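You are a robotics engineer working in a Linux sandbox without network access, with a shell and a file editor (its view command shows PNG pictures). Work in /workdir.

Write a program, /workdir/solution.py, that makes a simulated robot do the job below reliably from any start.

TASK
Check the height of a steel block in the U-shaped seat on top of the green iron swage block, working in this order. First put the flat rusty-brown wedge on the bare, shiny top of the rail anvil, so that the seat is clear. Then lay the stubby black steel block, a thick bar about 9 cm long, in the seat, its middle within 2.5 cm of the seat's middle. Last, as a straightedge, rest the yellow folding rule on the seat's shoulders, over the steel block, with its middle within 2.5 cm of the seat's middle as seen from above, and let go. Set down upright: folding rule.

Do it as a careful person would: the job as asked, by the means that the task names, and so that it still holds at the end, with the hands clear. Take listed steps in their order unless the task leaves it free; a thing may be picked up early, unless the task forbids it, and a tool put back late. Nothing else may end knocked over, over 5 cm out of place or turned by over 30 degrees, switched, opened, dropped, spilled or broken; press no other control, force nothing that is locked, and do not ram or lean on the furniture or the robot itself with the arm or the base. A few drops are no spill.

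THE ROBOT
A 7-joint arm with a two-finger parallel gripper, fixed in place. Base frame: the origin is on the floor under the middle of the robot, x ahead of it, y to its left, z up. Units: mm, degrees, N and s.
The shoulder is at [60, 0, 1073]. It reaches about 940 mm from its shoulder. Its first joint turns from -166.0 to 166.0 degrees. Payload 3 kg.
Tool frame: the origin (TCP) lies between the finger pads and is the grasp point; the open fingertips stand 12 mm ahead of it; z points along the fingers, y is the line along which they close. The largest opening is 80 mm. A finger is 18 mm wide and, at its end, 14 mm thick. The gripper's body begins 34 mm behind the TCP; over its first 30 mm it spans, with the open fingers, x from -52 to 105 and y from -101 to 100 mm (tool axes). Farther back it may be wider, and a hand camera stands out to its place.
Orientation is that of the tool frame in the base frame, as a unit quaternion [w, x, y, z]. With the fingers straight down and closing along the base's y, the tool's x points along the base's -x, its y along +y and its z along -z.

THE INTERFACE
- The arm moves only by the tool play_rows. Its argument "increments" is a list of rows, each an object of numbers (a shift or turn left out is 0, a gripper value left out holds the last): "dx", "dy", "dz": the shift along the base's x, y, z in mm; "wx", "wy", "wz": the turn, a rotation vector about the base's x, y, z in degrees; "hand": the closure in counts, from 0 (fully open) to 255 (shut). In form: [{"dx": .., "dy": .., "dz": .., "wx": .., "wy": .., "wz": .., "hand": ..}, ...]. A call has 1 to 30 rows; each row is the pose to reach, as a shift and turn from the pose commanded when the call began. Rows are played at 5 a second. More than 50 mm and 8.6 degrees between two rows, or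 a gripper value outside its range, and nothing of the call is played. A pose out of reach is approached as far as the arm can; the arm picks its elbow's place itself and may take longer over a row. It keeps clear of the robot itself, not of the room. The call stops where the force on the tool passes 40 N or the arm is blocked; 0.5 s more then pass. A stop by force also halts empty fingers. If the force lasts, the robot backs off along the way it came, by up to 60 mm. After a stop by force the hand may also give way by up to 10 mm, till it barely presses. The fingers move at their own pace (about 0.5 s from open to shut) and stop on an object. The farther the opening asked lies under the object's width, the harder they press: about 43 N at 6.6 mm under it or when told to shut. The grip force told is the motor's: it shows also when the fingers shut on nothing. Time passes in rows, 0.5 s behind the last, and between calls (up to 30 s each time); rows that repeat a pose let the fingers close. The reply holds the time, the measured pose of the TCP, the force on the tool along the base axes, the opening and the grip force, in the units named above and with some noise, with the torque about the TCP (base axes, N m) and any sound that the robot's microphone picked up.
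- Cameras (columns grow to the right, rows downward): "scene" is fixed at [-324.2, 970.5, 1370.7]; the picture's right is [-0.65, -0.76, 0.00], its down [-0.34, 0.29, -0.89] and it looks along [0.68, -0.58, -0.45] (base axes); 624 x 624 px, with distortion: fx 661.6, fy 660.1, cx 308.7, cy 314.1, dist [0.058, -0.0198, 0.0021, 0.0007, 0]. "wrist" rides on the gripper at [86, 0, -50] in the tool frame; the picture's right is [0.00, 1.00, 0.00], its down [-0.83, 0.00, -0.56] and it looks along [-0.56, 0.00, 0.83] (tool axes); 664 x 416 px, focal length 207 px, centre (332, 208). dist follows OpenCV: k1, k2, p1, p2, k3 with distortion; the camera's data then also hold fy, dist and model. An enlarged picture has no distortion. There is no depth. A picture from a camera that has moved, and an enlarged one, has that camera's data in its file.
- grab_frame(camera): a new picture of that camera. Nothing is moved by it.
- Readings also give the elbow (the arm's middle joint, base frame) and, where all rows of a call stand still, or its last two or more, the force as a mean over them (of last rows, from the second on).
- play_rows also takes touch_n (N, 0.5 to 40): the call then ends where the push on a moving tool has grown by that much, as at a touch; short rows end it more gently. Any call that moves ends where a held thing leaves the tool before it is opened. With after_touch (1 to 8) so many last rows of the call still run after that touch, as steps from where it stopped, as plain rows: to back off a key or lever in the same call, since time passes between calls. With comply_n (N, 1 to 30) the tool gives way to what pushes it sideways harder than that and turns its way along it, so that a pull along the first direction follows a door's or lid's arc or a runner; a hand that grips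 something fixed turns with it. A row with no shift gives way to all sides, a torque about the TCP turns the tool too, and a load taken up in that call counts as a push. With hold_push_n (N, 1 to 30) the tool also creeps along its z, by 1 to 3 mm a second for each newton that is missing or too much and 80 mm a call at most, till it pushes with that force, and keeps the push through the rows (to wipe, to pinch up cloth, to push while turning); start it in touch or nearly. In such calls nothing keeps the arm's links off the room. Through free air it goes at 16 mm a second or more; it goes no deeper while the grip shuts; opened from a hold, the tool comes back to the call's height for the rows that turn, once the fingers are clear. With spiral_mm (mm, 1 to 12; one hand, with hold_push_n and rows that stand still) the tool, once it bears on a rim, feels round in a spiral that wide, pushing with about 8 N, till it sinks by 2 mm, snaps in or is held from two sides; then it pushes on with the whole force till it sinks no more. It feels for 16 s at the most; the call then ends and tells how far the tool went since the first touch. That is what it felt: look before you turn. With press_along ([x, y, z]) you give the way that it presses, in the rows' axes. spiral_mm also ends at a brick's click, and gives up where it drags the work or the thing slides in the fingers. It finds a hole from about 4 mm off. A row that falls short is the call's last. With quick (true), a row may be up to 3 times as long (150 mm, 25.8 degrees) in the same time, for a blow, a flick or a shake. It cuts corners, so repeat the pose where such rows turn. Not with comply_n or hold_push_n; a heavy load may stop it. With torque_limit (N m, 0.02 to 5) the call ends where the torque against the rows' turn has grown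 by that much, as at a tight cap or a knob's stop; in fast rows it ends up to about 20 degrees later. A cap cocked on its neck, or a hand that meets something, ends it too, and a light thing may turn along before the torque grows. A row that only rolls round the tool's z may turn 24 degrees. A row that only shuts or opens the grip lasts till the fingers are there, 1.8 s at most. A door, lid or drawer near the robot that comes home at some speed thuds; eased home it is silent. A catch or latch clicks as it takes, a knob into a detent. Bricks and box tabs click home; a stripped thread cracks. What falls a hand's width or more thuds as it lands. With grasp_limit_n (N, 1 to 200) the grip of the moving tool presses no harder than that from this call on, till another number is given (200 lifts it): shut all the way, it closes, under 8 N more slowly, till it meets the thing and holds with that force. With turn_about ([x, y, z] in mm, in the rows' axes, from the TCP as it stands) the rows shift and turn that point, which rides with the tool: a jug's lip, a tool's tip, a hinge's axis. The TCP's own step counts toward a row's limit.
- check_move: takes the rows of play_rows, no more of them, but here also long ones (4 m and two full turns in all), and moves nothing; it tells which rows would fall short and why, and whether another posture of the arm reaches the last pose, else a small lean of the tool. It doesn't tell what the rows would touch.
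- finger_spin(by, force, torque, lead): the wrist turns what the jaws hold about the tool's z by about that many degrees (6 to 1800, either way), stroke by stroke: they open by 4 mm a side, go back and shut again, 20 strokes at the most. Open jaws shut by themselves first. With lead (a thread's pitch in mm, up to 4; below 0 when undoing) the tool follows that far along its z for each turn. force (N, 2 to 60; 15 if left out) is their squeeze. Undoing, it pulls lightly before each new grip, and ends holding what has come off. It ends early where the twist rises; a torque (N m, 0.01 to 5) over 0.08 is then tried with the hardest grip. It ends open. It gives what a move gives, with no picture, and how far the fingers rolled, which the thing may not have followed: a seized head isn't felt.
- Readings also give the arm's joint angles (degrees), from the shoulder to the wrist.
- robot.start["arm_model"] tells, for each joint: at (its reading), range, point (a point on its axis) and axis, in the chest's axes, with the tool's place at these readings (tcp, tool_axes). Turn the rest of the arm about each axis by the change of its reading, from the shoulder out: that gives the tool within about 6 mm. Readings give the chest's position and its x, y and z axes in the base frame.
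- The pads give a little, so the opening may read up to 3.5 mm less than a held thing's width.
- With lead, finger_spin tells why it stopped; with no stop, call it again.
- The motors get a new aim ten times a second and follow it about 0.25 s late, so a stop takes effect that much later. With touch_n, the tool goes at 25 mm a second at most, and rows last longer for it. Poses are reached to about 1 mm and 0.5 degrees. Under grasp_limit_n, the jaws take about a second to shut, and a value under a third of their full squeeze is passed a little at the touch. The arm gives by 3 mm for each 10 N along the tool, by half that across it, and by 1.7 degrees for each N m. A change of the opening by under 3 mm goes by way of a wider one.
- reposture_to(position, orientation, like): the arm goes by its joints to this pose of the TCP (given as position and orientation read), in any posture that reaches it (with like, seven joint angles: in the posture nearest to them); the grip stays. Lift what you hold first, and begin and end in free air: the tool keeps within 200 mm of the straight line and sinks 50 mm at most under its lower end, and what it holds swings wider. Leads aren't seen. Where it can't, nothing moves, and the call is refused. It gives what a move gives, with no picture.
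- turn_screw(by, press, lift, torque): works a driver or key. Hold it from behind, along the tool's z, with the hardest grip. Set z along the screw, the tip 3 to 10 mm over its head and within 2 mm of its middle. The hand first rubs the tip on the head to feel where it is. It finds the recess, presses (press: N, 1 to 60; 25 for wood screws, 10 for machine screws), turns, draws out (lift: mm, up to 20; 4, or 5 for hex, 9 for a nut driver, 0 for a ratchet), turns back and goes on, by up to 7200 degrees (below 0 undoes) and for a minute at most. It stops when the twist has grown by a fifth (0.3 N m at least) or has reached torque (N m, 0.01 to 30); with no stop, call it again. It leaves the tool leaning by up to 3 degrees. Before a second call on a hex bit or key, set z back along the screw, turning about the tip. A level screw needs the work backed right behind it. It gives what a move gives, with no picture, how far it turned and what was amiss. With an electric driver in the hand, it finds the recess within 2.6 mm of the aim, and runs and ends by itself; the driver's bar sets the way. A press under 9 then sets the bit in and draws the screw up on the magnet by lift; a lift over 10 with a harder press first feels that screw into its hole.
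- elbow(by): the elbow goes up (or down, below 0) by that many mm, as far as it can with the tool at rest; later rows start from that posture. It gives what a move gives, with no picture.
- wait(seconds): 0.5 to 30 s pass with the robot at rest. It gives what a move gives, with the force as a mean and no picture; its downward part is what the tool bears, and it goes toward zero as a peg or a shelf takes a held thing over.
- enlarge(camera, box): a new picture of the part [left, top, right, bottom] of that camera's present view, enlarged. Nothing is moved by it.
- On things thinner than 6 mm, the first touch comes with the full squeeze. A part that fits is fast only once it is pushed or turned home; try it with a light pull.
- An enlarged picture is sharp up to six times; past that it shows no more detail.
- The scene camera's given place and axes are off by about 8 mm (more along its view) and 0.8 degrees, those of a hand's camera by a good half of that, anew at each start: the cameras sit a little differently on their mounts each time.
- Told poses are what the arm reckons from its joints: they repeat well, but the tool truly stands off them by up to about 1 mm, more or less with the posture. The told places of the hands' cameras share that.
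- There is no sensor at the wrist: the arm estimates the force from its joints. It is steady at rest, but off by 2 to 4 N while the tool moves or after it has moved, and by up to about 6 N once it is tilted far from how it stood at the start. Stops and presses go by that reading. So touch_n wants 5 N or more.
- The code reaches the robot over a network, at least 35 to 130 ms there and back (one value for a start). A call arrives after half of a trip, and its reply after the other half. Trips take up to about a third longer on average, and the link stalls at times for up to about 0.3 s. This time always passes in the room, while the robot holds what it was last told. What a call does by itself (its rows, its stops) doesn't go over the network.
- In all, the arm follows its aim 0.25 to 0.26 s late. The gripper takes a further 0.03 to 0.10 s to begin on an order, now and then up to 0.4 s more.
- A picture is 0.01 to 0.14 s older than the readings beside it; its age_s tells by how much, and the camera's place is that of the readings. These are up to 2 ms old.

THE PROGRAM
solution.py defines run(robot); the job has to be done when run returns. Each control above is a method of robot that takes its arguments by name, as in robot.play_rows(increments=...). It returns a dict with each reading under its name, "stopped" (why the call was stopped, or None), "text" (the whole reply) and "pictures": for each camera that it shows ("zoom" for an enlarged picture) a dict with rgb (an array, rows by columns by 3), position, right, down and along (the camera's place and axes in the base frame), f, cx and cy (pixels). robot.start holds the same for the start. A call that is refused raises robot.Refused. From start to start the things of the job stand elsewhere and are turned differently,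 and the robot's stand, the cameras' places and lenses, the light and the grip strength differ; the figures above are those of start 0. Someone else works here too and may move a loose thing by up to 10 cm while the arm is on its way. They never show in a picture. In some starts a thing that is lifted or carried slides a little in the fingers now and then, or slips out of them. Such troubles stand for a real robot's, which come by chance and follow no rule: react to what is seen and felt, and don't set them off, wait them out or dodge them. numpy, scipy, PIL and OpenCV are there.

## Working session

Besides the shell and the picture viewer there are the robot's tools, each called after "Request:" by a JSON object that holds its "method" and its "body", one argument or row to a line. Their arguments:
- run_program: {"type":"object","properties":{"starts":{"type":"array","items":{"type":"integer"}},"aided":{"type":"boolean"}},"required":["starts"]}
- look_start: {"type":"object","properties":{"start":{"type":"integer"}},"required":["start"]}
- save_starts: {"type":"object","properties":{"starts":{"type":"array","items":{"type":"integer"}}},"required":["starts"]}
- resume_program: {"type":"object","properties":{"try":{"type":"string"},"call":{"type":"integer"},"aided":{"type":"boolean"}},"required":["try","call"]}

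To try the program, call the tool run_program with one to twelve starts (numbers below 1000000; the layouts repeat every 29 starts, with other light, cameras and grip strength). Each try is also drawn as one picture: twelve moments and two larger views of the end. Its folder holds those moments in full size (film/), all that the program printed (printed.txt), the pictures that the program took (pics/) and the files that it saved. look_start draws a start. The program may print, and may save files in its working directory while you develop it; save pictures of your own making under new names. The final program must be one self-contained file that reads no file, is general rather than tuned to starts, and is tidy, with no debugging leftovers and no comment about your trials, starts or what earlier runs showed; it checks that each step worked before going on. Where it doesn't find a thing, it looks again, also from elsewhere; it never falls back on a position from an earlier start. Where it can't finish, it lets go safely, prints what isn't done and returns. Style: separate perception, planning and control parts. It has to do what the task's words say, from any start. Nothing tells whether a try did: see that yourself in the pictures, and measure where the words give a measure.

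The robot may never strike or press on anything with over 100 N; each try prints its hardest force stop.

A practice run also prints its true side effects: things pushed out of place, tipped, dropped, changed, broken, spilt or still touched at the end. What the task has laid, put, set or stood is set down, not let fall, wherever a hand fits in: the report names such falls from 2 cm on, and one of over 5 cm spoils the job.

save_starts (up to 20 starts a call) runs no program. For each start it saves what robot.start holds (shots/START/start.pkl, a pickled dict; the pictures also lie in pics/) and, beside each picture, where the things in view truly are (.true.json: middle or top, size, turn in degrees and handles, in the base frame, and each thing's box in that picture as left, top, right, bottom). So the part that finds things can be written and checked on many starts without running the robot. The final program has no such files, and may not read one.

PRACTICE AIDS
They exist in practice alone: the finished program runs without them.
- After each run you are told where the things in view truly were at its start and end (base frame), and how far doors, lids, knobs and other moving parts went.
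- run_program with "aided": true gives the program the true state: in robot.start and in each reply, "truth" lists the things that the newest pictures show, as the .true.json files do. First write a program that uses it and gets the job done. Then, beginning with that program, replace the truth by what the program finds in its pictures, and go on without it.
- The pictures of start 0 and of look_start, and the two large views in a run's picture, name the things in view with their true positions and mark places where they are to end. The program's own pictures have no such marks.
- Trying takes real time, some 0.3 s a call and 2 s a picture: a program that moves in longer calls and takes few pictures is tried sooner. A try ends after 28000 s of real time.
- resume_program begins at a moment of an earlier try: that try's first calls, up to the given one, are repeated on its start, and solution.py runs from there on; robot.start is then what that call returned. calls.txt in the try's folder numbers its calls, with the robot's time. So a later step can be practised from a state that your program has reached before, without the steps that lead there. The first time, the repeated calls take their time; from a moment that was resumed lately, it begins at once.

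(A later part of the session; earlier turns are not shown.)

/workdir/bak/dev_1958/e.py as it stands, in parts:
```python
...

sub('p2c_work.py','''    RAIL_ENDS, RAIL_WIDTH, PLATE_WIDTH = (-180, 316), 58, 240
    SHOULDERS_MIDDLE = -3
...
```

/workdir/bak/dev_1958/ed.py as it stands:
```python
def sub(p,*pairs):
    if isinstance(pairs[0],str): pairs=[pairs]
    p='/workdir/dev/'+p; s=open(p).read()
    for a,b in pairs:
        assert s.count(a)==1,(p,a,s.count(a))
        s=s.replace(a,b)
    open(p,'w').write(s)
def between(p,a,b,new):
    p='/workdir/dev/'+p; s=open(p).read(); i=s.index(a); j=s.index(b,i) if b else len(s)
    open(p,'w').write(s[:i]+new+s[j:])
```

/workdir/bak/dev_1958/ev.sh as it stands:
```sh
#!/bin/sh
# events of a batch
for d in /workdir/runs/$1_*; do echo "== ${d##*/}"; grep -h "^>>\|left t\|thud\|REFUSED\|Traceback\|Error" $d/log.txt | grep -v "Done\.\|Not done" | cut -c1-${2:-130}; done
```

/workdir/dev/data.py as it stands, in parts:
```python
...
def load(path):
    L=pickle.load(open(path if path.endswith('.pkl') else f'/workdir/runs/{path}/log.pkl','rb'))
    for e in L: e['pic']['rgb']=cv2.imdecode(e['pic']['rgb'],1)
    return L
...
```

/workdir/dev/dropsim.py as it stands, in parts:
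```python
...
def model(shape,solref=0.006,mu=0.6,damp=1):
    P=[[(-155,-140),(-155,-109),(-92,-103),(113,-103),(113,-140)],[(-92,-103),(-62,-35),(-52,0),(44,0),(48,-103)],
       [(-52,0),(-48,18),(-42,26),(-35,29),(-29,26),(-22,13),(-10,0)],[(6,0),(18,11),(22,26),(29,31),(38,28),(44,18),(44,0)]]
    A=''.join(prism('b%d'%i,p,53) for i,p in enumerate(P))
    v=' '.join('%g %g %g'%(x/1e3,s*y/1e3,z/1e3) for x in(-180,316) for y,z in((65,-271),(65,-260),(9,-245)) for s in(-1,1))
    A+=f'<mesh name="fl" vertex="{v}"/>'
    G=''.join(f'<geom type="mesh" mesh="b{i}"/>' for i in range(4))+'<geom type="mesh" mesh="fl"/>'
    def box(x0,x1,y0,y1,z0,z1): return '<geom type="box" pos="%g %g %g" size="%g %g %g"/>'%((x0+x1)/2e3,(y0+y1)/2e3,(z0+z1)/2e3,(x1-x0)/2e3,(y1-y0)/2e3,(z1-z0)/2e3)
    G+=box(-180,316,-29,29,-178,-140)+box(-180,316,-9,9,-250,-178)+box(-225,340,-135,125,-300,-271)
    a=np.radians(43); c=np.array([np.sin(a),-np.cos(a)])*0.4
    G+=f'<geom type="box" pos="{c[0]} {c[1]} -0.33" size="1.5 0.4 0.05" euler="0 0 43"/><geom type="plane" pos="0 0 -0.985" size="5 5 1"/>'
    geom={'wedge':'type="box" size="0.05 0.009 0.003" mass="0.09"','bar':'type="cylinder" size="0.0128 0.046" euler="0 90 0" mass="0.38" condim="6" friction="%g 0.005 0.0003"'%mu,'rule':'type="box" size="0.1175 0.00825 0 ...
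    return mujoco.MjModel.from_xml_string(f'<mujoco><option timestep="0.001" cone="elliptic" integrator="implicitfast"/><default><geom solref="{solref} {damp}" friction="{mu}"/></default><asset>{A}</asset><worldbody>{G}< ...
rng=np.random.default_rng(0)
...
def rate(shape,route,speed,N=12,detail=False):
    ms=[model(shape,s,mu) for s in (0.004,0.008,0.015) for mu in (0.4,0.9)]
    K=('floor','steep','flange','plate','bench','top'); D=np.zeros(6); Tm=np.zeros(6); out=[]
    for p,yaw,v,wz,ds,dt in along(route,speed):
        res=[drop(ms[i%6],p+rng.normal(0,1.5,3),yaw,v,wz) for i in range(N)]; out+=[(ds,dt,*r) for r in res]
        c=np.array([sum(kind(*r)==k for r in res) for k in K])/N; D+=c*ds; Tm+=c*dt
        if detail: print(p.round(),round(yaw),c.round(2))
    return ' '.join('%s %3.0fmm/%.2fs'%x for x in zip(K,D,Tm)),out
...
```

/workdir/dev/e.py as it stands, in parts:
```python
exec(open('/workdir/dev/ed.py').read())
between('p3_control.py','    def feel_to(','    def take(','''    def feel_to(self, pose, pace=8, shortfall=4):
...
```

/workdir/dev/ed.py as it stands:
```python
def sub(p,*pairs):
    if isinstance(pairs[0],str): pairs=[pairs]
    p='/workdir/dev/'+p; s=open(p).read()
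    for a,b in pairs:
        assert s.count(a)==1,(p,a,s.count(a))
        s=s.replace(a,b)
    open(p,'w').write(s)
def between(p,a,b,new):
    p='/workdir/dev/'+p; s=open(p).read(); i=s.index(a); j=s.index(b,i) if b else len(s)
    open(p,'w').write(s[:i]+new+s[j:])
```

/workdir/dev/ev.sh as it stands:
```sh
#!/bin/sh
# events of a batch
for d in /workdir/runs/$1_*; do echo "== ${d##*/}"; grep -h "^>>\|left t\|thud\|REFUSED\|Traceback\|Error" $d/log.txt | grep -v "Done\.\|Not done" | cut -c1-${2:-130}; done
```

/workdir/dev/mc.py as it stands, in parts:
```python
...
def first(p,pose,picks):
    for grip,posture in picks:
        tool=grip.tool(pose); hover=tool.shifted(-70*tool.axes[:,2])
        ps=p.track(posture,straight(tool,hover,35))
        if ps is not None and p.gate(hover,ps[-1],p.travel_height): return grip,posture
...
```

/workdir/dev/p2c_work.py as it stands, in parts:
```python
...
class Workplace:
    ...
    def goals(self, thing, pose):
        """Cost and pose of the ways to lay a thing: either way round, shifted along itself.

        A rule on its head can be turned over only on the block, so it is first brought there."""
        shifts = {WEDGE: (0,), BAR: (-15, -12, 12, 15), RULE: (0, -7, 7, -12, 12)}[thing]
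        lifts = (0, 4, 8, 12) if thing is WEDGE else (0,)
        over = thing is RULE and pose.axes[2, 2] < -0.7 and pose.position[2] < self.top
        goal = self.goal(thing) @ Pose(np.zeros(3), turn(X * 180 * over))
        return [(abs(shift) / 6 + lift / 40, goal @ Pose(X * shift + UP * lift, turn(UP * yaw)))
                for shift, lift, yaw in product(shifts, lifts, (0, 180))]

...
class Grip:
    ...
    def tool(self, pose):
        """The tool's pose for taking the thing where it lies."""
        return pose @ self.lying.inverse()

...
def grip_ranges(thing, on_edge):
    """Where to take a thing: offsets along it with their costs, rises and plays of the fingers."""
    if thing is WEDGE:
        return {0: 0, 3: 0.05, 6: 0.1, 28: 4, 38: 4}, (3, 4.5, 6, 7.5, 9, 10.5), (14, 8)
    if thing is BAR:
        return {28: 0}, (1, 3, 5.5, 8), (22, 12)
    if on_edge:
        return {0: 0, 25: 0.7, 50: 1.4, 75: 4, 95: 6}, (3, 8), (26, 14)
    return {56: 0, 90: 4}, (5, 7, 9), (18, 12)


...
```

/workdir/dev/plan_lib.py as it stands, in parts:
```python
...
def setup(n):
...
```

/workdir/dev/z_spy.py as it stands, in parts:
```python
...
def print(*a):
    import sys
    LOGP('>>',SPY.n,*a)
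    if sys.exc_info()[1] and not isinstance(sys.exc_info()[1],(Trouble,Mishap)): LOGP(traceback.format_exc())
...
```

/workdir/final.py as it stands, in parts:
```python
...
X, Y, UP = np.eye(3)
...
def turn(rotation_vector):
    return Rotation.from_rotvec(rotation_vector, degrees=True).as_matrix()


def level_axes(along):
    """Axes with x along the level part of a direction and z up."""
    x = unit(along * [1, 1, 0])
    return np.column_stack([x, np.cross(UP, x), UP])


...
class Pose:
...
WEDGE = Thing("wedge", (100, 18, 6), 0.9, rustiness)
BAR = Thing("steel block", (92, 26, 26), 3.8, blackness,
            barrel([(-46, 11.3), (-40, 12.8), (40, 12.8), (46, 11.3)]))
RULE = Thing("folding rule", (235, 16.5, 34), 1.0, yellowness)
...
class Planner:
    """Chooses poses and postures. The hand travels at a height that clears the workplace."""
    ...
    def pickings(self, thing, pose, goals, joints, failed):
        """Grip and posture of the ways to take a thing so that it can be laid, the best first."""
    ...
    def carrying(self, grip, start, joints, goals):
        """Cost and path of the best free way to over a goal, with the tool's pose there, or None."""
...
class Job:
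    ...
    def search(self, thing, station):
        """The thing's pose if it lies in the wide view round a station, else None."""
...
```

Request:
{"method": "run_program", "body": {
  "starts": [203,204,206,208,209,210,211,213,214,215,219,221],
  "aided": true
}}

```text
start 203: the program ran to its end; ended at 280 s after 178 calls; force stops 0; side effects: none; picture: runs/023_start203/film.png
truly, at the start (base frame, mm): rusty wedge middle [240.0, 516.0, 1019.0], turned 135.0 degrees; anvil face top [235.0, 735.0, 845.0], turned 92.0 degrees; stubby steel bar middle [477.0, 542.0, 718.0], turned 135.0 degrees; swage groove top [241.0, 515.0, 985.0], turned 92.0 degrees; folding rule middle [721.0, 297.0, 722.0], turned 135.0 degrees; swage block middle [241.0, 494.0, 931.0], turned 92.0 degrees; chain link middle [298.0, 353.0, 742.0], turned to 5.3 degrees (shut 0.0, open 80.0); chain link middle [314.0, 384.0, 738.0], turned to -1.0 degrees (shut 0.0, open 80.0); chain link middle [323.0, 415.0, 733.0], turned to 1.7 degrees (shut 0.0, open 80.0)
truly, at the end (base frame, mm): rusty wedge middle [232.0, 733.0, 849.0], turned 92.0 degrees; anvil face top [235.0, 735.0, 845.0], turned 92.0 degrees; stubby steel bar middle [250.0, 516.0, 997.0], turned -178.0 degrees; swage groove top [241.0, 515.0, 985.0], turned 92.0 degrees; folding rule middle [241.0, 512.0, 1032.0], turned 92.0 degrees; swage block middle [241.0, 494.0, 930.0], turned 92.0 degrees
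truly, parts that move: chain link turns from 0 (shut) to 80 (open) degrees: 5.3 at the start, 5.3 to 5.3 on the way, 5.3 at the end; chain link turns from 0 (shut) to 80 (open) degrees: -1 at the start, -1 to -1 on the way, -1 at the end; chain link turns from 0 (shut) to 80 (open) degrees: 1.7 at the start, 1.7 to 1.7 on the way, 1.7 at the end; chain link turns from 0 (shut) to 80 (open) degrees: 2 at the start, 2 to 2 on the way, 2 at the end; chain link turns from 0 (shut) to 80 (open) degrees: -6.9 at the start, -6.9 to -6.9 on the way, -6.9 at the end; chain link turns from 0 (shut) to 80 (open) degrees: 2.5 at the start, 2.5 to 2.5 on the way, 2.5 at the end; chain link turns from 0 (shut) to 80 (open) degrees: -5 at the start, -5 to -5 on the way, -5 at the end; chain link turns from 0 (shut) to 80 (open) degrees: 2 at the start, 2 to 2 on the way, 2 at the end

start 204: the program ran to its end; ended at 267 s after 177 calls; force stops 0; side effects: none; picture: runs/023_start204/film.png
truly, at the start (base frame, mm): rusty wedge middle [240.0, 516.0, 1019.0], turned 135.0 degrees; anvil face top [235.0, 735.0, 845.0], turned 92.0 degrees; stubby steel bar middle [477.0, 542.0, 718.0], turned 135.0 degrees; swage groove top [241.0, 515.0, 985.0], turned 92.0 degrees; folding rule middle [721.0, 297.0, 722.0], turned 135.0 degrees; swage block middle [241.0, 494.0, 931.0], turned 92.0 degrees
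truly, at the end (base frame, mm): rusty wedge middle [235.0, 733.0, 849.0], turned 91.0 degrees; anvil face top [235.0, 735.0, 845.0], turned 92.0 degrees; stubby steel bar middle [252.0, 516.0, 997.0], turned -178.0 degrees; swage groove top [241.0, 515.0, 985.0], turned 92.0 degrees; folding rule middle [241.0, 512.0, 1032.0], turned 92.0 degrees; swage block middle [241.0, 494.0, 930.0], turned 92.0 degrees
truly, parts that move: chain link turns from 0 (shut) to 80 (open) degrees: 2 at the start, 2 to 2 on the way, 2 at the end; chain link turns from 0 (shut) to 80 (open) degrees: -6.9 at the start, -6.9 to -6.9 on the way, -6.9 at the end; chain link turns from 0 (shut) to 80 (open) degrees: 5.3 at the start, 5.3 to 5.3 on the way, 5.3 at the end; chain link turns from 0 (shut) to 80 (open) degrees: -1 at the start, -1 to -1 on the way, -1 at the end; chain link turns from 0 (shut) to 80 (open) degrees: 1.7 at the start, 1.7 to 1.7 on the way, 1.7 at the end; chain link turns from 0 (shut) to 80 (open) degrees: 2.5 at the start, 2.5 to 2.5 on the way, 2.5 at the end; chain link turns from 0 (shut) to 80 (open) degrees: -5 at the start, -5 to -5 on the way, -5 at the end; chain link turns from 0 (shut) to 80 (open) degrees: 2 at the start, 2 to 2 on the way, 2 at the end

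start 206: the program ran to its end; ended at 258 s after 164 calls; force stops 0; side effects: none; picture: runs/023_start206/film.png
truly, at the start (base frame, mm): rusty wedge middle [410.0, -346.0, 1019.0], turned 45.0 degrees; anvil face top [629.0, -341.0, 845.0], turned 2.0 degrees; stubby steel bar middle [436.0, -583.0, 718.0], turned 45.0 degrees; swage groove top [409.0, -347.0, 985.0], turned 2.0 degrees; folding rule middle [191.0, -827.0, 722.0], turned 45.0 degrees; swage block middle [388.0, -347.0, 931.0], turned 2.0 degrees
truly, at the end (base frame, mm): rusty wedge middle [625.0, -337.0, 849.0], turned 3.0 degrees; anvil face top [629.0, -341.0, 845.0], turned 2.0 degrees; stubby steel bar middle [410.0, -362.0, 997.0], turned 92.0 degrees; swage groove top [409.0, -347.0, 985.0], turned 2.0 degrees; folding rule middle [396.0, -347.0, 1032.0], turned 2.0 degrees; swage block middle [388.0, -347.0, 930.0], turned 2.0 degrees
truly, parts that move: chain link turns from 0 (shut) to 80 (open) degrees: 2 at the start, 2 to 2 on the way, 2 at the end; chain link turns from 0 (shut) to 80 (open) degrees: 2 at the start, 2 to 2 on the way, 2 at the end; chain link turns from 0 (shut) to 80 (open) degrees: -1 at the start, -1 to -1 on the way, -1 at the end; chain link turns from 0 (shut) to 80 (open) degrees: 5.3 at the start, 5.3 to 5.3 on the way, 5.3 at the end; chain link turns from 0 (shut) to 80 (open) degrees: -6.9 at the start, -6.9 to -6.9 on the way, -6.9 at the end; chain link turns from 0 (shut) to 80 (open) degrees: 2 at the start, 2 to 2 on the way, 2 at the end; chain link turns from 0 (shut) to 80 (open) degrees: -5 at the start, -5 to -5 on the way, -5 at the end; chain link turns from 0 (shut) to 80 (open) degrees: 2.5 at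 the start, 2.5 to 2.5 on the way, 2.5 at the end

start 208: the program ran to its end; ended at 279 s after 164 calls; force stops 0; side effects: none; picture: runs/023_start208/film.png
truly, at the start (base frame, mm): rusty wedge middle [346.0, 480.0, 1019.0], turned 135.0 degrees; anvil face top [341.0, 700.0, 845.0], turned 92.0 degrees; stubby steel bar middle [583.0, 506.0, 718.0], turned 135.0 degrees; swage groove top [347.0, 480.0, 985.0], turned 92.0 degrees; folding rule middle [827.0, 262.0, 722.0], turned 135.0 degrees; swage block middle [347.0, 459.0, 931.0], turned 92.0 degrees
truly, at the end (base frame, mm): rusty wedge middle [340.0, 699.0, 849.0], turned 91.0 degrees; anvil face top [341.0, 700.0, 845.0], turned 92.0 degrees; stubby steel bar middle [363.0, 481.0, 997.0], turned -178.0 degrees; swage groove top [347.0, 480.0, 985.0], turned 92.0 degrees; folding rule middle [347.0, 476.0, 1032.0], turned 92.0 degrees; swage block middle [347.0, 459.0, 930.0], turned 92.0 degrees
truly, parts that move: chain link turns from 0 (shut) to 80 (open) degrees: 0 at the start, 0 to 0 on the way, 0 at the end; chain link turns from 0 (shut) to 80 (open) degrees: -3.7 at the start, -3.7 to -3.7 on the way, -3.7 at the end; chain link turns from 0 (shut) to 80 (open) degrees: 2 at the start, 2 to 2 on the way, 2 at the end; chain link turns from 0 (shut) to 80 (open) degrees: -6.9 at the start, -6.9 to -6.9 on the way, -6.9 at the end; chain link turns from 0 (shut) to 80 (open) degrees: 5.3 at the start, 5.3 to 5.3 on the way, 5.3 at the end; chain link turns from 0 (shut) to 80 (open) degrees: -1 at the start, -1 to -1 on the way, -1 at the end; chain link turns from 0 (shut) to 80 (open) degrees: 2 at the start, 2 to 2 on the way, 2 at the end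; chain link turns from 0 (shut) to 80 (open) degrees: -5 at the start, -5 to -5 on the way, -5 at the end

start 209: the program ran to its end; ended at 335 s after 209 calls; force stops 0; side effects: none; picture: runs/023_start209/film.png
truly, at the start (base frame, mm): rusty wedge middle [240.0, 516.0, 1019.0], turned 135.0 degrees; anvil face top [235.0, 735.0, 845.0], turned 92.0 degrees; stubby steel bar middle [477.0, 542.0, 718.0], turned 135.0 degrees; swage groove top [241.0, 515.0, 985.0], turned 92.0 degrees; folding rule middle [721.0, 297.0, 722.0], turned 135.0 degrees; swage block middle [241.0, 494.0, 931.0], turned 92.0 degrees
truly, at the end (base frame, mm): rusty wedge middle [232.0, 734.0, 849.0], turned 92.0 degrees; anvil face top [235.0, 735.0, 845.0], turned 92.0 degrees; stubby steel bar middle [252.0, 516.0, 997.0], turned -178.0 degrees; swage groove top [241.0, 515.0, 985.0], turned 92.0 degrees; folding rule middle [241.0, 510.0, 1032.0], turned 92.0 degrees; swage block middle [241.0, 494.0, 930.0], turned 92.0 degrees
truly, parts that move: chain link turns from 0 (shut) to 80 (open) degrees: 2 at the start, 2 to 2 on the way, 2 at the end; chain link turns from 0 (shut) to 80 (open) degrees: 2 at the start, 2 to 2 on the way, 2 at the end; chain link turns from 0 (shut) to 80 (open) degrees: -6.9 at the start, -6.9 to -6.9 on the way, -6.9 at the end; chain link turns from 0 (shut) to 80 (open) degrees: 5.3 at the start, 5.3 to 5.3 on the way, 5.3 at the end; chain link turns from 0 (shut) to 80 (open) degrees: -1 at the start, -1 to -1 on the way, -1 at the end; chain link turns from 0 (shut) to 80 (open) degrees: 0 at the start, 0 to 0 on the way, 0 at the end; chain link turns from 0 (shut) to 80 (open) degrees: -3.7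 at the start, -3.7 to -3.7 on the way, -3.7 at the end; chain link turns from 0 (shut) to 80 (open) degrees: 2 at the start, 2 to 2 on the way, 2 at the end

start 210: the program ran to its end; ended at 266 s after 164 calls; force stops 0; side effects: none; picture: runs/023_start210/film.png
truly, at the start (base frame, mm): rusty wedge middle [346.0, 480.0, 1019.0], turned 135.0 degrees; anvil face top [341.0, 700.0, 845.0], turned 92.0 degrees; stubby steel bar middle [583.0, 506.0, 718.0], turned 135.0 degrees; swage groove top [347.0, 480.0, 985.0], turned 92.0 degrees; folding rule middle [827.0, 262.0, 722.0], turned 135.0 degrees; swage block middle [347.0, 459.0, 931.0], turned 92.0 degrees
truly, at the end (base frame, mm): rusty wedge middle [338.0, 699.0, 849.0], turned 90.0 degrees; anvil face top [341.0, 700.0, 845.0], turned 92.0 degrees; stubby steel bar middle [361.0, 481.0, 997.0], turned -178.0 degrees; swage groove top [347.0, 480.0, 985.0], turned 92.0 degrees; folding rule middle [348.0, 475.0, 1032.0], turned 92.0 degrees; swage block middle [347.0, 459.0, 930.0], turned 92.0 degrees
truly, parts that move: chain link turns from 0 (shut) to 80 (open) degrees: 0 at the start, 0 to 0 on the way, 0 at the end; chain link turns from 0 (shut) to 80 (open) degrees: -3.7 at the start, -3.7 to -3.7 on the way, -3.7 at the end; chain link turns from 0 (shut) to 80 (open) degrees: 2 at the start, 2 to 2 on the way, 2 at the end; chain link turns from 0 (shut) to 80 (open) degrees: -6.9 at the start, -6.9 to -6.9 on the way, -6.9 at the end; chain link turns from 0 (shut) to 80 (open) degrees: 5.3 at the start, 5.3 to 5.3 on the way, 5.3 at the end; chain link turns from 0 (shut) to 80 (open) degrees: -1 at the start, -1 to -1 on the way, -1 at the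 end; chain link turns from 0 (shut) to 80 (open) degrees: 2 at the start, 2 to 2 on the way, 2 at the end; chain link turns from 0 (shut) to 80 (open) degrees: -5 at the start, -5 to -5 on the way, -5 at the end

start 211: the program ran to its end; ended at 265 s after 165 calls; force stops 0; side effects: none; picture: runs/023_start211/film.png
truly, at the start (base frame, mm): rusty wedge middle [382.0, 374.0, 1019.0], turned 135.0 degrees; anvil face top [376.0, 594.0, 845.0], turned 92.0 degrees; stubby steel bar middle [618.0, 400.0, 718.0], turned 135.0 degrees; swage groove top [382.0, 374.0, 985.0], turned 92.0 degrees; folding rule middle [863.0, 156.0, 722.0], turned 135.0 degrees; swage block middle [383.0, 353.0, 931.0], turned 92.0 degrees
truly, at the end (base frame, mm): rusty wedge middle [375.0, 592.0, 849.0], turned 92.0 degrees; anvil face top [376.0, 594.0, 845.0], turned 92.0 degrees; stubby steel bar middle [399.0, 375.0, 997.0], turned -178.0 degrees; folding rule middle [382.0, 369.0, 1032.0], turned 92.0 degrees; swage block middle [383.0, 353.0, 930.0], turned 92.0 degrees
truly, parts that move: chain link turns from 0 (shut) to 80 (open) degrees: 0 at the start, 0 to 0 on the way, 0 at the end; chain link turns from 0 (shut) to 80 (open) degrees: -3.7 at the start, -3.7 to -3.7 on the way, -3.7 at the end; chain link turns from 0 (shut) to 80 (open) degrees: 2 at the start, 2 to 2 on the way, 2 at the end; chain link turns from 0 (shut) to 80 (open) degrees: -6.9 at the start, -6.9 to -6.9 on the way, -6.9 at the end; chain link turns from 0 (shut) to 80 (open) degrees: 5.3 at the start, 5.3 to 5.3 on the way, 5.3 at the end; chain link turns from 0 (shut) to 80 (open) degrees: -1 at the start, -1 to -1 on the way, -1 at the end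; chain link turns from 0 (shut) to 80 (open) degrees: 2 at the start, 2 to 2 on the way, 2 at the end; chain link turns from 0 (shut) to 80 (open) degrees: -5 at the start, -5 to -5 on the way, -5 at the end

start 213: the program ran to its end; ended at 271 s after 164 calls; force stops 0; side effects: none; picture: runs/023_start213/film.png
truly, at the start (base frame, mm): rusty wedge middle [480.0, -205.0, 1019.0], turned 45.0 degrees; anvil face top [700.0, -199.0, 845.0], turned 2.0 degrees; stubby steel bar middle [506.0, -441.0, 718.0], turned 45.0 degrees; swage groove top [480.0, -205.0, 985.0], turned 2.0 degrees; folding rule middle [262.0, -686.0, 722.0], turned 45.0 degrees; swage block middle [459.0, -206.0, 931.0], turned 2.0 degrees
truly, at the end (base frame, mm): rusty wedge middle [698.0, -198.0, 849.0], turned 2.0 degrees; anvil face top [700.0, -199.0, 845.0], turned 2.0 degrees; stubby steel bar middle [481.0, -221.0, 997.0], turned 92.0 degrees; swage groove top [480.0, -205.0, 985.0], turned 2.0 degrees; folding rule middle [476.0, -206.0, 1032.0], turned 2.0 degrees; swage block middle [459.0, -206.0, 930.0], turned 2.0 degrees
truly, parts that move: chain link turns from 0 (shut) to 80 (open) degrees: -1 at the start, -1 to 0 on the way, 0 at the end; chain link turns from 0 (shut) to 80 (open) degrees: 2 at the start, 2 to 2 on the way, 2 at the end; chain link turns from 0 (shut) to 80 (open) degrees: -1 at the start, -1 to -1 on the way, -1 at the end; chain link turns from 0 (shut) to 80 (open) degrees: -6.9 at the start, -6.9 to -6.9 on the way, -6.9 at the end; chain link turns from 0 (shut) to 80 (open) degrees: 5.3 at the start, 5.3 to 5.3 on the way, 5.3 at the end; chain link turns from 0 (shut) to 80 (open) degrees: 0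 at the start, 0 to 0 on the way, 0 at the end; chain link turns from 0 (shut) to 80 (open) degrees: -3.7 at the start, -3.7 to -3.7 on the way, -3.7 at the end; chain link turns from 0 (shut) to 80 (open) degrees: 2 at the start, 2 to 2 on the way, 2 at the end

start 214: the program ran to its end; ended at 399 s after 233 calls; force stops 0; side effects: none; picture: runs/023_start214/film.png
truly, at the start (base frame, mm): rusty wedge middle [485.0, 95.0, 1019.0], turned 90.0 degrees; anvil face top [636.0, 254.0, 845.0], turned 47.0 degrees; stubby steel bar middle [670.0, -54.0, 718.0], turned 90.0 degrees; swage groove top [485.0, 94.0, 985.0], turned 47.0 degrees; folding rule middle [670.0, -400.0, 722.0], turned 90.0 degrees; swage block middle [470.0, 79.0, 931.0], turned 47.0 degrees
truly, at the end (base frame, mm): rusty wedge middle [633.0, 253.0, 847.0], turned 47.0 degrees; anvil face top [636.0, 254.0, 845.0], turned 47.0 degrees; stubby steel bar middle [496.0, 84.0, 997.0], turned 137.0 degrees; swage groove top [485.0, 94.0, 985.0], turned 47.0 degrees; folding rule middle [482.0, 91.0, 1032.0], turned 47.0 degrees; swage block middle [470.0, 79.0, 930.0], turned 47.0 degrees
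truly, parts that move: chain link turns from 0 (shut) to 80 (open) degrees: 2 at the start, 2 to 5.7 on the way, 5.7 at the end; chain link turns from 0 (shut) to 80 (open) degrees: -6.9 at the start, -6.9 to -6.9 on the way, -6.9 at the end; chain link turns from 0 (shut) to 80 (open) degrees: 5.3 at the start, 5.3 to 5.3 on the way, 5.3 at the end; chain link turns from 0 (shut) to 80 (open) degrees: 2 at the start, 0.8 to 2 on the way, 0.8 at the end; chain link turns from 0 (shut) to 80 (open) degrees: -1 at the start, -1 to -1 on the way, -1 at the end; chain link turns from 0 (shut) to 80 (open) degrees: 0 at the start, 0 to 0 on the way, 0 at the end; chain link turns from 0 (shut) to 80 (open) degrees: -3.7 at the start, -3.7 to -3.7 on the way, -3.7 at the end; chain link turns from 0 (shut) to 80 (open) degrees: 2 at the start, 2 to 2 on the way, 2 at the end

start 215: the program ran to its end; ended at 268 s after 164 calls; force stops 0; side effects: none; picture: runs/023_start215/film.png
truly, at the start (base frame, mm): rusty wedge middle [485.0, 45.0, 1019.0], turned 90.0 degrees; anvil face top [636.0, 204.0, 845.0], turned 47.0 degrees; stubby steel bar middle [670.0, -104.0, 718.0], turned 90.0 degrees; swage groove top [485.0, 44.0, 985.0], turned 47.0 degrees; folding rule middle [670.0, -450.0, 722.0], turned 90.0 degrees; swage block middle [470.0, 29.0, 931.0], turned 47.0 degrees
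truly, at the end (base frame, mm): rusty wedge middle [633.0, 204.0, 849.0], turned 47.0 degrees; anvil face top [636.0, 204.0, 845.0], turned 47.0 degrees; stubby steel bar middle [496.0, 34.0, 997.0], turned 137.0 degrees; folding rule middle [482.0, 41.0, 1032.0], turned 47.0 degrees; swage block middle [470.0, 29.0, 930.0], turned 47.0 degrees
truly, parts that move: chain link turns from 0 (shut) to 80 (open) degrees: 0 at the start, 0 to 0 on the way, 0 at the end; chain link turns from 0 (shut) to 80 (open) degrees: -3.7 at the start, -3.7 to -3.7 on the way, -3.7 at the end; chain link turns from 0 (shut) to 80 (open) degrees: 2 at the start, 2 to 2 on the way, 2 at the end; chain link turns from 0 (shut) to 80 (open) degrees: 2 at the start, 2 to 2 on the way, 2 at the end; chain link turns from 0 (shut) to 80 (open) degrees: -5 at the start, -5 to -5 on the way, -5 at the end; chain link turns from 0 (shut) to 80 (open) degrees: 2.5 at the start, 2.5 to 2.5 on the way, 2.5 at the end; chain link turns from 0 (shut) to 80 (open) degrees: -0.8 at the start, -0.8 to -0.8 on the way, -0.8 at the end; chain link turns from 0 (shut) to 80 (open) degrees: 1.7 at the start, 1.7 to 1.7 on the way, 1.7 at the end

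start 219: the program ran to its end; ended at 272 s after 164 calls; force stops 0; side effects: none; picture: runs/023_start219/film.png
truly, at the start (base frame, mm): rusty wedge middle [485.0, 45.0, 1019.0], turned 90.0 degrees; anvil face top [636.0, 204.0, 845.0], turned 47.0 degrees; stubby steel bar middle [670.0, -104.0, 718.0], turned 90.0 degrees; swage groove top [485.0, 44.0, 985.0], turned 47.0 degrees; folding rule middle [670.0, -450.0, 722.0], turned 90.0 degrees; swage block middle [470.0, 29.0, 931.0], turned 47.0 degrees
truly, at the end (base frame, mm): rusty wedge middle [634.0, 205.0, 849.0], turned 47.0 degrees; anvil face top [636.0, 204.0, 845.0], turned 47.0 degrees; stubby steel bar middle [496.0, 34.0, 997.0], turned 137.0 degrees; swage groove top [485.0, 44.0, 985.0], turned 47.0 degrees; folding rule middle [481.0, 41.0, 1032.0], turned 47.0 degrees; swage block middle [470.0, 29.0, 930.0], turned 47.0 degrees
truly, parts that move: chain link turns from 0 (shut) to 80 (open) degrees: 0 at the start, 0 to 2 on the way, 2 at the end; chain link turns from 0 (shut) to 80 (open) degrees: 2 at the start, 2 to 2 on the way, 2 at the end; chain link turns from 0 (shut) to 80 (open) degrees: -5 at the start, -5 to -5 on the way, -5 at the end; chain link turns from 0 (shut) to 80 (open) degrees: 2.5 at the start, 2.5 to 2.5 on the way, 2.5 at the end; chain link turns from 0 (shut) to 80 (open) degrees: -0.8 at the start, -0.8 to -0.8 on the way, -0.8 at the end; chain link turns from 0 (shut) to 80 (open) degrees: 1.7 at the start, 1.7 to 1.7 on the way, 1.7 at the end; chain link turns from 0 (shut) to 80 (open) degrees: -3.7 at the start, -3.7 to -3.7 on the way, -3.7 at the end; chain link turns from 0 (shut) to 80 (open) degrees: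 -1 at the start, -1 to -1 on the way, -1 at the end

start 221: the program ran to its end; ended at 271 s after 164 calls; force stops 0; side effects: none; picture: runs/023_start221/film.png
truly, at the start (base frame, mm): rusty wedge middle [382.0, 445.0, 1019.0], turned 135.0 degrees; anvil face top [376.0, 665.0, 845.0], turned 92.0 degrees; stubby steel bar middle [618.0, 471.0, 718.0], turned 135.0 degrees; swage groove top [382.0, 445.0, 985.0], turned 92.0 degrees; folding rule middle [863.0, 226.0, 722.0], turned 135.0 degrees; swage block middle [383.0, 424.0, 931.0], turned 92.0 degrees
truly, at the end (base frame, mm): rusty wedge middle [372.0, 662.0, 849.0], turned 92.0 degrees; anvil face top [376.0, 665.0, 845.0], turned 92.0 degrees; stubby steel bar middle [397.0, 445.0, 997.0], turned -178.0 degrees; swage groove top [382.0, 445.0, 985.0], turned 92.0 degrees; folding rule middle [383.0, 440.0, 1032.0], turned 92.0 degrees; swage block middle [383.0, 424.0, 930.0], turned 92.0 degrees
truly, parts that move: chain link turns from 0 (shut) to 80 (open) degrees: 2 at the start, 2 to 2 on the way, 2 at the end; chain link turns from 0 (shut) to 80 (open) degrees: 2 at the start, 2 to 2 on the way, 2 at the end; chain link turns from 0 (shut) to 80 (open) degrees: 5.3 at the start, 5.3 to 5.3 on the way, 5.3 at the end; chain link turns from 0 (shut) to 80 (open) degrees: -1 at the start, -1 to -1 on the way, -1 at the end; chain link turns from 0 (shut) to 80 (open) degrees: -6.9 at the start, -6.9 to -6.9 on the way, -6.9 at the end; chain link turns from 0 (shut) to 80 (open) degrees: 0 at the start, 0 to 0 on the way, 0 at the end; chain link turns from 0 (shut) to 80 (open) degrees: -3.7 at the start, -3.7 to -3.7 on the way, -3.7 at the end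; chain link turns from 0 (shut) to 80 (open) degrees: 2 at the start, 2 to 2 on the way, 2 at the end
```

```bash
cd /workdir && dev/ev.sh 023 130; grep -h "^END" runs/023_*/log.txt | sed 's/  */ /g'; grep -h "stop" runs/023_*/log.txt | grep -v "left t" | sed 's/.*row [0-9]*://; s/\[.*//' | sort | uniq -c
```

```text
== 023_start203
== 023_start204
== 023_start206
== 023_start208
== 023_start209
>> 99 The steel block: it no longer lies where it was seen.
== 023_start210
== 023_start211
== 023_start213
== 023_start214
  stop 68 carry row 15: the held thing left the tool; the command [156.   1. -13.] heard: thud
>> 68 The wedge: it slipped out of the fingers.
>> 112 The wedge: the fingers didn't get hold of it.
== 023_start215
== 023_start219
== 023_start221
END rusty [ 219. 0. -136.] 180 0 stubby [ 1. -9. 12.] 90 1 foldin [-3. -0. 47.] 180 2
END rusty [ 218. -1. -134.] 179 0 stubby [ 1. -10. 14.] 90 1 foldin [-3. 1. 49.] 0 2
END rusty [ 216. 1. -136.] 1 0 stubby [ 0. -16. 12.] 90 1 foldin [-13. -0. 47.] 180 2
END rusty [ 219. -1. -136.] 179 0 stubby [ 0. -17. 12.] 90 0 foldin [-4. -0. 47.] 0 2
END rusty [ 219. 1. -136.] 0 0 stubby [ 1. -12. 12.] 90 1 foldin [-5. -1. 47.] 0 2
END rusty [ 220. 2. -136.] 178 0 stubby [ 2. -14. 12.] 90 0 foldin [-4. -1. 47.] 0 2
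END rusty [ 218. -1. -137.] 180 0 stubby [ 0. -17. 11.] 90 1 foldin [-5. 0. 46.] 180 2
END rusty [ 219. -1. -136.] 180 0 stubby [ 1. -16. 12.] 90 1 foldin [-3. -0. 47.] 180 2
END rusty [ 218. 1. -137.] 0 178 stubby [ 1. -15. 13.] 90 1 foldin [-4. 0. 48.] 0 2
END rusty [ 218. 0. -135.] 180 0 stubby [ 1. -15. 13.] 90 1 foldin [-4. -0. 48.] 180 2
END rusty [ 220. 0. -137.] 0 0 stubby [ 1. -16. 11.] 90 1 foldin [-4. 0. 46.] 0 2
END rusty [ 219. 2. -136.] 180 0 stubby [ 1. -15. 12.] 90 1 foldin [-4. -1. 47.] 180 2
     28  F changed by as much as was asked; the co 
      6  F changed by as much as was asked; the com 
```

```bash
cd /workdir && sed -n 4,30p runs/023_start214/log.txt | cut -c1-200; grep -h "take True" runs/023_*/log.txt | grep -v wedge | cut -c1-170 | awk '{$1="";$2="";$3="";print}' | sort | head -24; grep -h " carry " runs/023_*/log.txt | grep slide | sed 's/.*slide//' | tr '\n' ' ' | sed 's/  */ /g'
```

```text
62 66 91 take True wedge held [-4.5 -0.4  3.9] lean 9 open 32.0 w 16.7 9.6 q [ 15 -15   1 142 -11  56 -68] room [38.]
  route 16
  stop 68 carry row 15: the held thing left the tool; the command [156.   1. -13.] heard: thud
>> 68 The wedge: it slipped out of the fingers.
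79 79 109 locate wedge 0.21 [ 253.  -37. -134.] err [108.   75.8 133.1  -4.8  -0.   -0. ] tilt 178
88 88 119 locate wedge 0.57 [ 150. -121. -266.] err [-0.7 -0.9  0.7  0.4 -0.   0. ] tilt 178
101 101 131 locate wedge 0.62 [ 150. -121. -264.] err [-0.7 -0.9  2.6 -0.6 -0.   0. ] tilt 178
106 106 150 confirm wedge 1 0.49 err [-0.7 -1.1  2.6  0.7 -0.   0. ] tilt 178
106 112 168 take False wedge held [-3.9  0.  10.7] lean 20 open 52.60112456917206 w 52.7 0.0 q [10 50  1 81  0 69  1] room [30.]
>> 112 The wedge: the fingers didn't get hold of it.
126 126 182 locate wedge 0.63 [ 151. -123. -265.] err [-0.3 -0.2  1.6 -0.6 -0.   0. ] tilt 178
131 131 205 confirm wedge 1 0.54 err [-0.3 -1.1  1.6 -1.4 -0.  -0. ] tilt 178
131 135 219 take True wedge held [2.  0.4 9.6] lean 9 open 71.08870644253781 w 16.7 9.4 q [   9   49    2   98    5   43 -158] room [30.]
  route 13
135 137 224 carry [ 217.    0. -114.] q [  15   30   11  101  -11   60 -195] slide [-0.   0.1 -1.9] tilt 178
150 150 243 locate wedge 0.65 [ 217.    1. -134.] err [-0.5  0.4  2.4 -0.7 -0.   0. ] tilt 178
163 163 254 locate steel block 0.72 [  19. -236. -264.] err [-0.   0.4  2.  -0.2  0.  -0. ] tilt 0
168 168 281 confirm steel block 1 0.68 err [-0.   0.6  0.7 -0.   0.  -0. ] tilt 0
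168 171 288 take True steel block held [27.1 -0.2  6.9] lean 9 open 48.0 w 24.5 38.9 q [ -8  46  -1 106  21  31  64] room [70.]
  route 21
171 173 299 carry [  0. -43.  15.] q [ -2 -10   7 132   9  65  44] slide [ 0.2 -0.3 -1. ] tilt 0
  stop 174 set row 20: F changed by as much as was asked; the co [  0. -43.  16.]
186 186 317 locate steel block 0.66 [  0. -15.  15.] err [-0.1  0.5  2.1 -0.3  0.  -0. ] tilt 1
199 199 329 locate folding rule 0.63 [-233. -473. -263.] err [ 0.3 -0.1 -1.4 -0.1  0.  -0. ] tilt 0
199 199 329 scale_outward [-0. -0.  1.] [32, 39, 37, 35]
204 204 354 confirm folding rule 1 0.33 err [ 0.3  0.   0.9 -0.   0.  -0. ] tilt 0
204 207 362 take True folding rule held [24.1 -0.5  9.3] lean 10 open 42.5 w 16.8 18.0 q [ -31   57    0   85  -16   34 -107] room [58.]
   take True folding rule held [23.2 0.6 8.6] lean 9 open 42.5 w 17.0 21.0 q [ -71 55 0 88 -16 34 -103] room [48.]
   take True folding rule held [23.7 0. 8.8] lean 10 open 42.5 w 16.8 16.4 q [ -34 62 0 76 -14 38 -113] room [48.]
   take True folding rule held [23.7 0.7 9.1] lean 14 open 42.5 w 17.0 16.6 q [ 17 77 2 48 -9 41 -111] room [43.]
   take True folding rule held [23.9 -0.3 8.7] lean 9 open 42.5 w 16.9 19.4 q [ -34 62 1 76 -14 38 -113] room [47.]
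   take True folding rule held [24.1 -0.5 9.3] lean 10 open 42.5 w 16.8 18.0 q [ -31 57 0 85 -16 34 -107] room [58.]
   take True folding rule held [45.2 -0.1 21.9] lean 20 open 42.5 w 16.9 22.4 q [ -74 76 -2 49 -21 46 -106] room [91.]
   take True folding rule held [48.4 0.2 12.1] lean 9 open 42.5 w 16.7 27.8 q [ 14 74 2 51 -14 51 -112] room [68.]
   take True folding rule held [48.5 0.2 13.9] lean 9 open 42.5 w 16.9 31.5 q [ 22 74 2 50 -15 52 -103] room [75.]
   take True folding rule held [48.6 0.1 13. ] lean 10 open 42.5 w 16.8 30.0 q [ 23 75 2 50 -15 53 -103] room [76.]
   take True folding rule held [50.1 -0.3 2.9] lean 0 open 42.5 w 16.6 27.8 q [ 26 57 2 83 -2 40 -105] room [58.]
   take True folding rule held [50.2 -0.3 2.6] lean 0 open 42.5 w 16.8 24.5 q [ 27 57 1 83 -1 40 -106] room [58.]
   take True folding rule held [50.3 -0.5 2.8] lean 0 open 42.5 w 16.9 24.0 q [ 27 58 1 82 -1 40 -106] room [47.]
   take True steel block held [25. -0.3 11.9] lean 19 open 48.0 w 24.5 27.0 q [34 66 0 67 24 54 64] room [64.]
   take True steel block held [25. -0.4 12.8] lean 19 open 48.0 w 24.5 31.5 q [37 64 1 71 24 51 67] room [72.]
   take True steel block held [25.3 0.1 12.6] lean 20 open 48.0 w 24.5 37.7 q [-62 60 -1 77 26 52 55] room [59.]
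   take True steel block held [25.5 -0.3 12.6] lean 20 open 48.0 w 24.4 30.4 q [37 64 1 70 24 51 67] room [72.]
   take True steel block held [26.8 -0.5 7.2] lean 9 open 48.0 w 24.5 27.9 q [31 56 1 85 13 42 67] room [45.]
   take True steel block held [26.8 0.9 7. ] lean 9 open 48.0 w 24.4 40.4 q [-12 47 -1 104 20 32 60] room [67.]
   take True steel block held [27.1 -0.2 6.9] lean 9 open 48.0 w 24.5 38.9 q [ -8 46 -1 106 21 31 64] room [70.]
   take True steel block held [27.2 -0.3 7. ] lean 9 open 48.0 w 24.4 39.1 q [48 54 0 92 16 35 80] room [62.]
   take True steel block held [27.2 0. 7.4] lean 10 open 48.0 w 24.4 24.3 q [49 54 0 91 17 35 80] room [61.]
   take True steel block held [27.3 -0.2 7.1] lean 10 open 48.0 w 24.5 20.9 q [-47 47 -1 104 21 31 68] room [70.]
   take True steel block held [27.9 0.4 7.4] lean 10 open 48.0 w 24.4 31.9 q [-12 47 -1 103 20 34 60] room [68.]
   take True steel block held [28.1 -0. 1.4] lean 0 open 48.0 w 24.4 41.1 q [44 52 0 94 0 34 90] room [84.]
 [ 0.5 0.1 -0.4] tilt 2 [ 0.4 0.1 -1.7] tilt 0 [-0.5 0.1 -2. ] tilt 0 [ 0.3 -0.6 -0.1] tilt 1 [ 0.7 -0.5 1.3] tilt 1 [0.1 0.1 1.6] tilt 0 [-0.6 1. -1.9] tilt 2 [-0.8 0.2 -1.9] tilt 4 [-10.5 0.5 -4.2] tilt 0 [-0.6 -0.3 -0.2] tilt 1 [-0.4 0.5 0.4] tilt 0 [-0.9 -0.3 0. ] tilt 0 [ 0.3 -0.1 -2. ] tilt 2 [-1. -0.2 -1.2] tilt 0 [-0.8 0.3 -2. ] tilt 0 [ 1.2 0.5 -0.6] tilt 2 [ 0.4 -0.9 -1.8] tilt 0 [ 0.1 0.5 -1.7] tilt 0 [ 0.3 0.6 -3.3] tilt 2 [-0.5 -0.2 -2.9] tilt 0 [-1.5 0.2 -3.1] tilt 0 [ 0.2 -0.3 -2. ] tilt 4 [ 0.4 -0.6 -2.8] tilt 0 [-0.4 -0.7 -2. ] tilt 0 [-0. 0.1 -1.9] tilt 178 [ 0.2 -0.3 -1. ] tilt 0 [ 0.5 0.6 -1.6] tilt 0 [ 0.4 0.2 -0.4] tilt 2 [-0. 1.3 1.1] tilt 1 [-0.4 0. 0.9] tilt 0 [-0. 0.6 -0.7] tilt 1 [-0.2 1.3 -0.5] tilt 0 [-1.2 0.4 0.4] tilt 0 [ 0.1 0.1 -0.3] tilt 2 [ 0.9 -0.1 0.5]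 tilt 0 [-0.8 -1. 2.2] tilt 1 
```

```bash
cd /workdir && python3 - <<'E'
import glob,re,numpy as np
n=0
for f in sorted(glob.glob('runs/0[12]*/log.txt')):
    last=''
    for l in open(f):
        if 'take True' in l: last=l.split('take True')[1].split('lean')[0].strip()+' '+l.split(' w ')[1].split('q')[0]
        m=re.search(r'slide \[(.*?)\] tilt (\d+)',l)
        if m:
            v=np.array(m.group(1).split(),float); n+=1
            if np.abs(v).max()>4 or 8<int(m.group(2))<170: print(f[5:-8],last,v,m.group(2))
print(n)
E
```

```text
Traceback (most recent call last):
  File "<stdin>", line 9, in <module>
ValueError: could not convert string to float: '-0.1]'
```

```bash
cd /workdir && python3 - <<'E'
import glob,re,numpy as np
n=0
for f in sorted(glob.glob('runs/0[12]*/log.txt')):
    last=''
    for l in open(f):
        if 'take True' in l: last=l.split('take True')[1].split('lean')[0].strip()+' '+l.split(' w ')[1].split('q')[0]
        m=re.search(r'slide \[(.*?)\].* tilt (\d+)',l)
        if m:
            v=np.array(m.group(1).split(),float); n+=1
            if np.abs(v).max()>4 or 8<int(m.group(2))<170: print(f[5:-8],last,v,m.group(2))
print(n)
E
```

```text
012_start32  [  0.4   0.1   9.3   0.  -10.   -0.1] 171
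012_start4  [-4.8 -0.2  4.1 -0.  -5.4 -0. ] 3
014_start99 wedge held [38.3  0.1  7.2] 21.4 0.0  [218.8  -1.  -33.8] 2
017_start120 wedge held [ 0.1 -0.6  8.8] 16.4 30.1  [ 2.6  0.7 -4.7] 8
017_start121 steel block held [26.7  0.3 12.9] 26.5 36.2  [-0.3 -0.6 -4.5] 89
017_start127 steel block held [-28.   -0.4   1. ] 25.9 32.2  [-0.7  1.1 -2.7] 90
017_start131 steel block held [28.1 -0.3  1.2] 26.0 28.9  [-1.4 -0.1  0.7] 45
020_start101 wedge held [-3.3 -0.4  5.8] 16.6 8.5  [ 1.4 -0.2 -5. ] 6
020_start101 folding rule held [55.5 -0.2  4.1] 33.9 21.9  [ 0.2  7.1 -0.4] 0
020_start121 steel block held [-28.3   0.    1.1] 24.2 36.3  [ 0.2  0.3 -4.1] 6
020_start125 steel block held [28.   0.2  1.3] 25.8 25.8  [ 0.6 -0.8 -4.5] 90
020_start131 wedge held [25.3 -6.  14. ] 16.3 16.3  [0.4 5.7 0.8] 19
020_start32 steel block held [25.3  0.4 12.8] 24.6 21.3  [-1.2  0.6 -4.9] 9
020_start44 steel block held [28.2 -0.2  0.9] 25.8 28.8  [-0.4 -0.6 -0.6] 135
021_start119 steel block held [28.8  0.3 -0.8] 26.2 26.9  [-0.6  0.3 -2.8] 90
021_start125 steel block held [-28.    0.2   0.8] 25.8 25.7  [-0.1 -0.4 -0.5] 90
021_start125 folding rule held [55.9 -0.5  5.1] 33.6 25.9  [-6.7 -9.4  0.7] 0
021_start131 steel block held [26.9 -0.1  6.6] 26.0 29.7  [ 0.9  0.  -5.4] 90
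021_start148 wedge held [-2.3 -0.3  5.7] 16.5 9.4  [ 1.5 -0.3 -4.7] 5
021_start148 steel block held [-27.9   1.1   1.3] 25.5 38.9  [-0.9 -1.1  1.1] 45
021_start157 wedge held [ 4.2 -0.2  8.8] 16.8 11.3  [ 0.3 -0.4 -5.3] 171
021_start31 wedge held [37.6  0.1  1.2] 16.9 19.9  [-1.2  0.8 -1. ] 10
021_start46 wedge held [-6.1  0.5  5.2] 16.6 11.6  [ 0.  -0.9 -4.2] 3
022_start176 wedge held [-2.8 -0.   7.9] 16.6 8.6  [ 0.5 -0.6 -4.6] 178
022_start176 wedge held [ 5.3 -0.9  3.6] 16.9 8.8  [0.4 0.7 1.6] 9
022_start179 wedge held [4.6 0.7 9.3] 16.5 11.0  [-1.9 -1.1 -4.5] 178
023_start206 folding rule held [45.2 -0.1 21.9] 16.9 22.4  [-10.5   0.5  -4.2] 0
168
```

```bash
cd /workdir && python3 - <<'E'
exec(open('dev/ed.py').read())
sub('dropsim.py',("((65,-271),(65,-260),(9,-245))","((70,-271),(70,-264),(12,-238))"),("box(-180,316,-29,29,-178,-140)","box(-180,316,-33,33,-178,-140)"),("box(-225,340,-135,125,-300,-271)","box(-225,340,-141,133,-300,-271)"))
sub('p2c_work.py',("return {28: 0}","return {30: 0}"),("BAR: (-15, -12, 12, 15)","BAR: (-13, -10, 10, 13)"))
E
cat > dev/t5.py <<'E'
import sys; sys.path.insert(0,'/workdir/dev')
import dropsim as D, numpy as np, pickle
routes={
  'A0':('wedge',[(0,0,34,43),(0,0,54,43),(0,0,54,0),(94,0,54,0),(218,0,-92,0),(218,0,-137,0)]),
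  'A-25':('wedge',[(0,0,34,43),(0,0,54,43),(0,-8,54,0),(94,-25,54,0),(218,-5,-92,0),(218,0,-137,0)]),
  'bar':('bar',[(18,-237,-267,43),(18,-237,-200,43),(30,-200,-200,90),(30,-200,60,90),(0,-13,60,90),(0,-13,12,90)]),
  'rule':('rule',[(-235,-473,-263,43),(-235,-473,-198,43),(30,-230,-198,0),(30,-230,72,0),(0,0,72,0),(0,0,47,0)]),
  }
m0,d0=D.model,D.drop
D.model=lambda s,a,b:m0(s,a,b,0.5 if s=='wedge' else 0.8)
D.drop=lambda m,p,yaw,v,wz:d0(m,p,yaw,v,wz,0.08,4 if m.body_mass[1]<0.095 else 1.5)
O={}
for k,(sh,r) in routes.items():
    N=12 if sh=='wedge' else 6
    s,out=D.rate(sh,r,200,N); print(k,s); O[k]=[(ds/N,dt,p,ax,D.kind(p,ax)) for ds,dt,p,ax in out]
pickle.dump(O,open('/workdir/dev/landings.pkl','wb'))
E
python3 dev/t5.py; cat > dev/t6.py <<'E'
import sys; A=sys.argv[1:]; sys.argv=sys.argv[:1]
exec(open('/workdir/dev/mc.py').read())
O=pickle.load(open('/workdir/dev/landings.pkl','rb')); rng=np.random.default_rng(1)
SET={n:setup(n) for n in range(20)}
_c=Planner.carrying
for k in A:
    res=[]; th={'bar':BAR,'rule':RULE}.get(k,WEDGE)
    for ds,dt,p,ax,kind in O[k]:
        if kind=='floor': res.append((ds,kind,'lost',p,0,0)); continue
        if kind=='top' and th is WEDGE: continue
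        if th is not WEDGE and kind=='bench':
            if rng.random()>0.3: continue
            ds=ds/0.3
        if th is BAR: ax=level_axes(ax[:,0]) if abs(ax[2,0])<0.9 else ax
        if th is WEDGE: ax=ax@turn(X*180*(ax[2,2]<0))
        p=p+UP*0.5; n=int(rng.integers(20)); st,T,w,pl=SET[n]; pose=w.block.pose@Pose(p,ax)
        Planner.carrying=lambda *a:None
        g=first(pl,pose,pl.pickings(th,pose,w.goals(th,pose),np.array(st['joint angles']),[]))
        Planner.carrying=_c
        r=g and pl.carrying(g[0],g[0].tool(pose),g[1],w.goals(th,pose))
        res.append((ds,kind,'NONE' if not g else 'ok' if r else 'SWING',p,n,ax))
    pickle.dump(res,open(f'/workdir/dev/res_{k}.pkl','wb'))
    print(k,'; '.join(kind+' '+' '.join('%s %d'%(s,round(sum(r[0] for r in res if r[1]==kind and r[2]==s))) for s in ('lost','NONE','SWING','ok') if any(r[1]==kind and r[2]==s for r in res)) for kind in ('floor','steep','flange','plate','bench','top')),flush=True)
E
export OMP_NUM_THREADS=1 OPENBLAS_NUM_THREADS=1; (nohup python3 dev/t6.py A0 bar > /tmp/a0.txt 2>&1 & nohup python3 dev/t6.py A-25 rule > /tmp/a35.txt 2>&1; wait); cat /tmp/a0.txt /tmp/a35.txt
```

```text
A0 floor  13mm/0.09s steep  15mm/0.08s flange   5mm/0.03s plate  48mm/0.24s bench  16mm/0.13s top 253mm/2.42s
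A-25 floor   7mm/0.03s steep  11mm/0.05s flange   7mm/0.03s plate  66mm/0.35s bench  51mm/0.25s top 221mm/2.27s
bar floor   2mm/0.01s steep   0mm/0.00s flange   7mm/0.03s plate  66mm/0.33s bench 454mm/3.42s top  75mm/0.37s
rule floor   3mm/0.02s steep   0mm/0.00s flange   5mm/0.03s plate 120mm/0.60s bench 772mm/3.86s top  51mm/0.26s
Still running in the background as job /tmp/bash_jobs.1000/0be8b38a5b6d (pid 7508).
```

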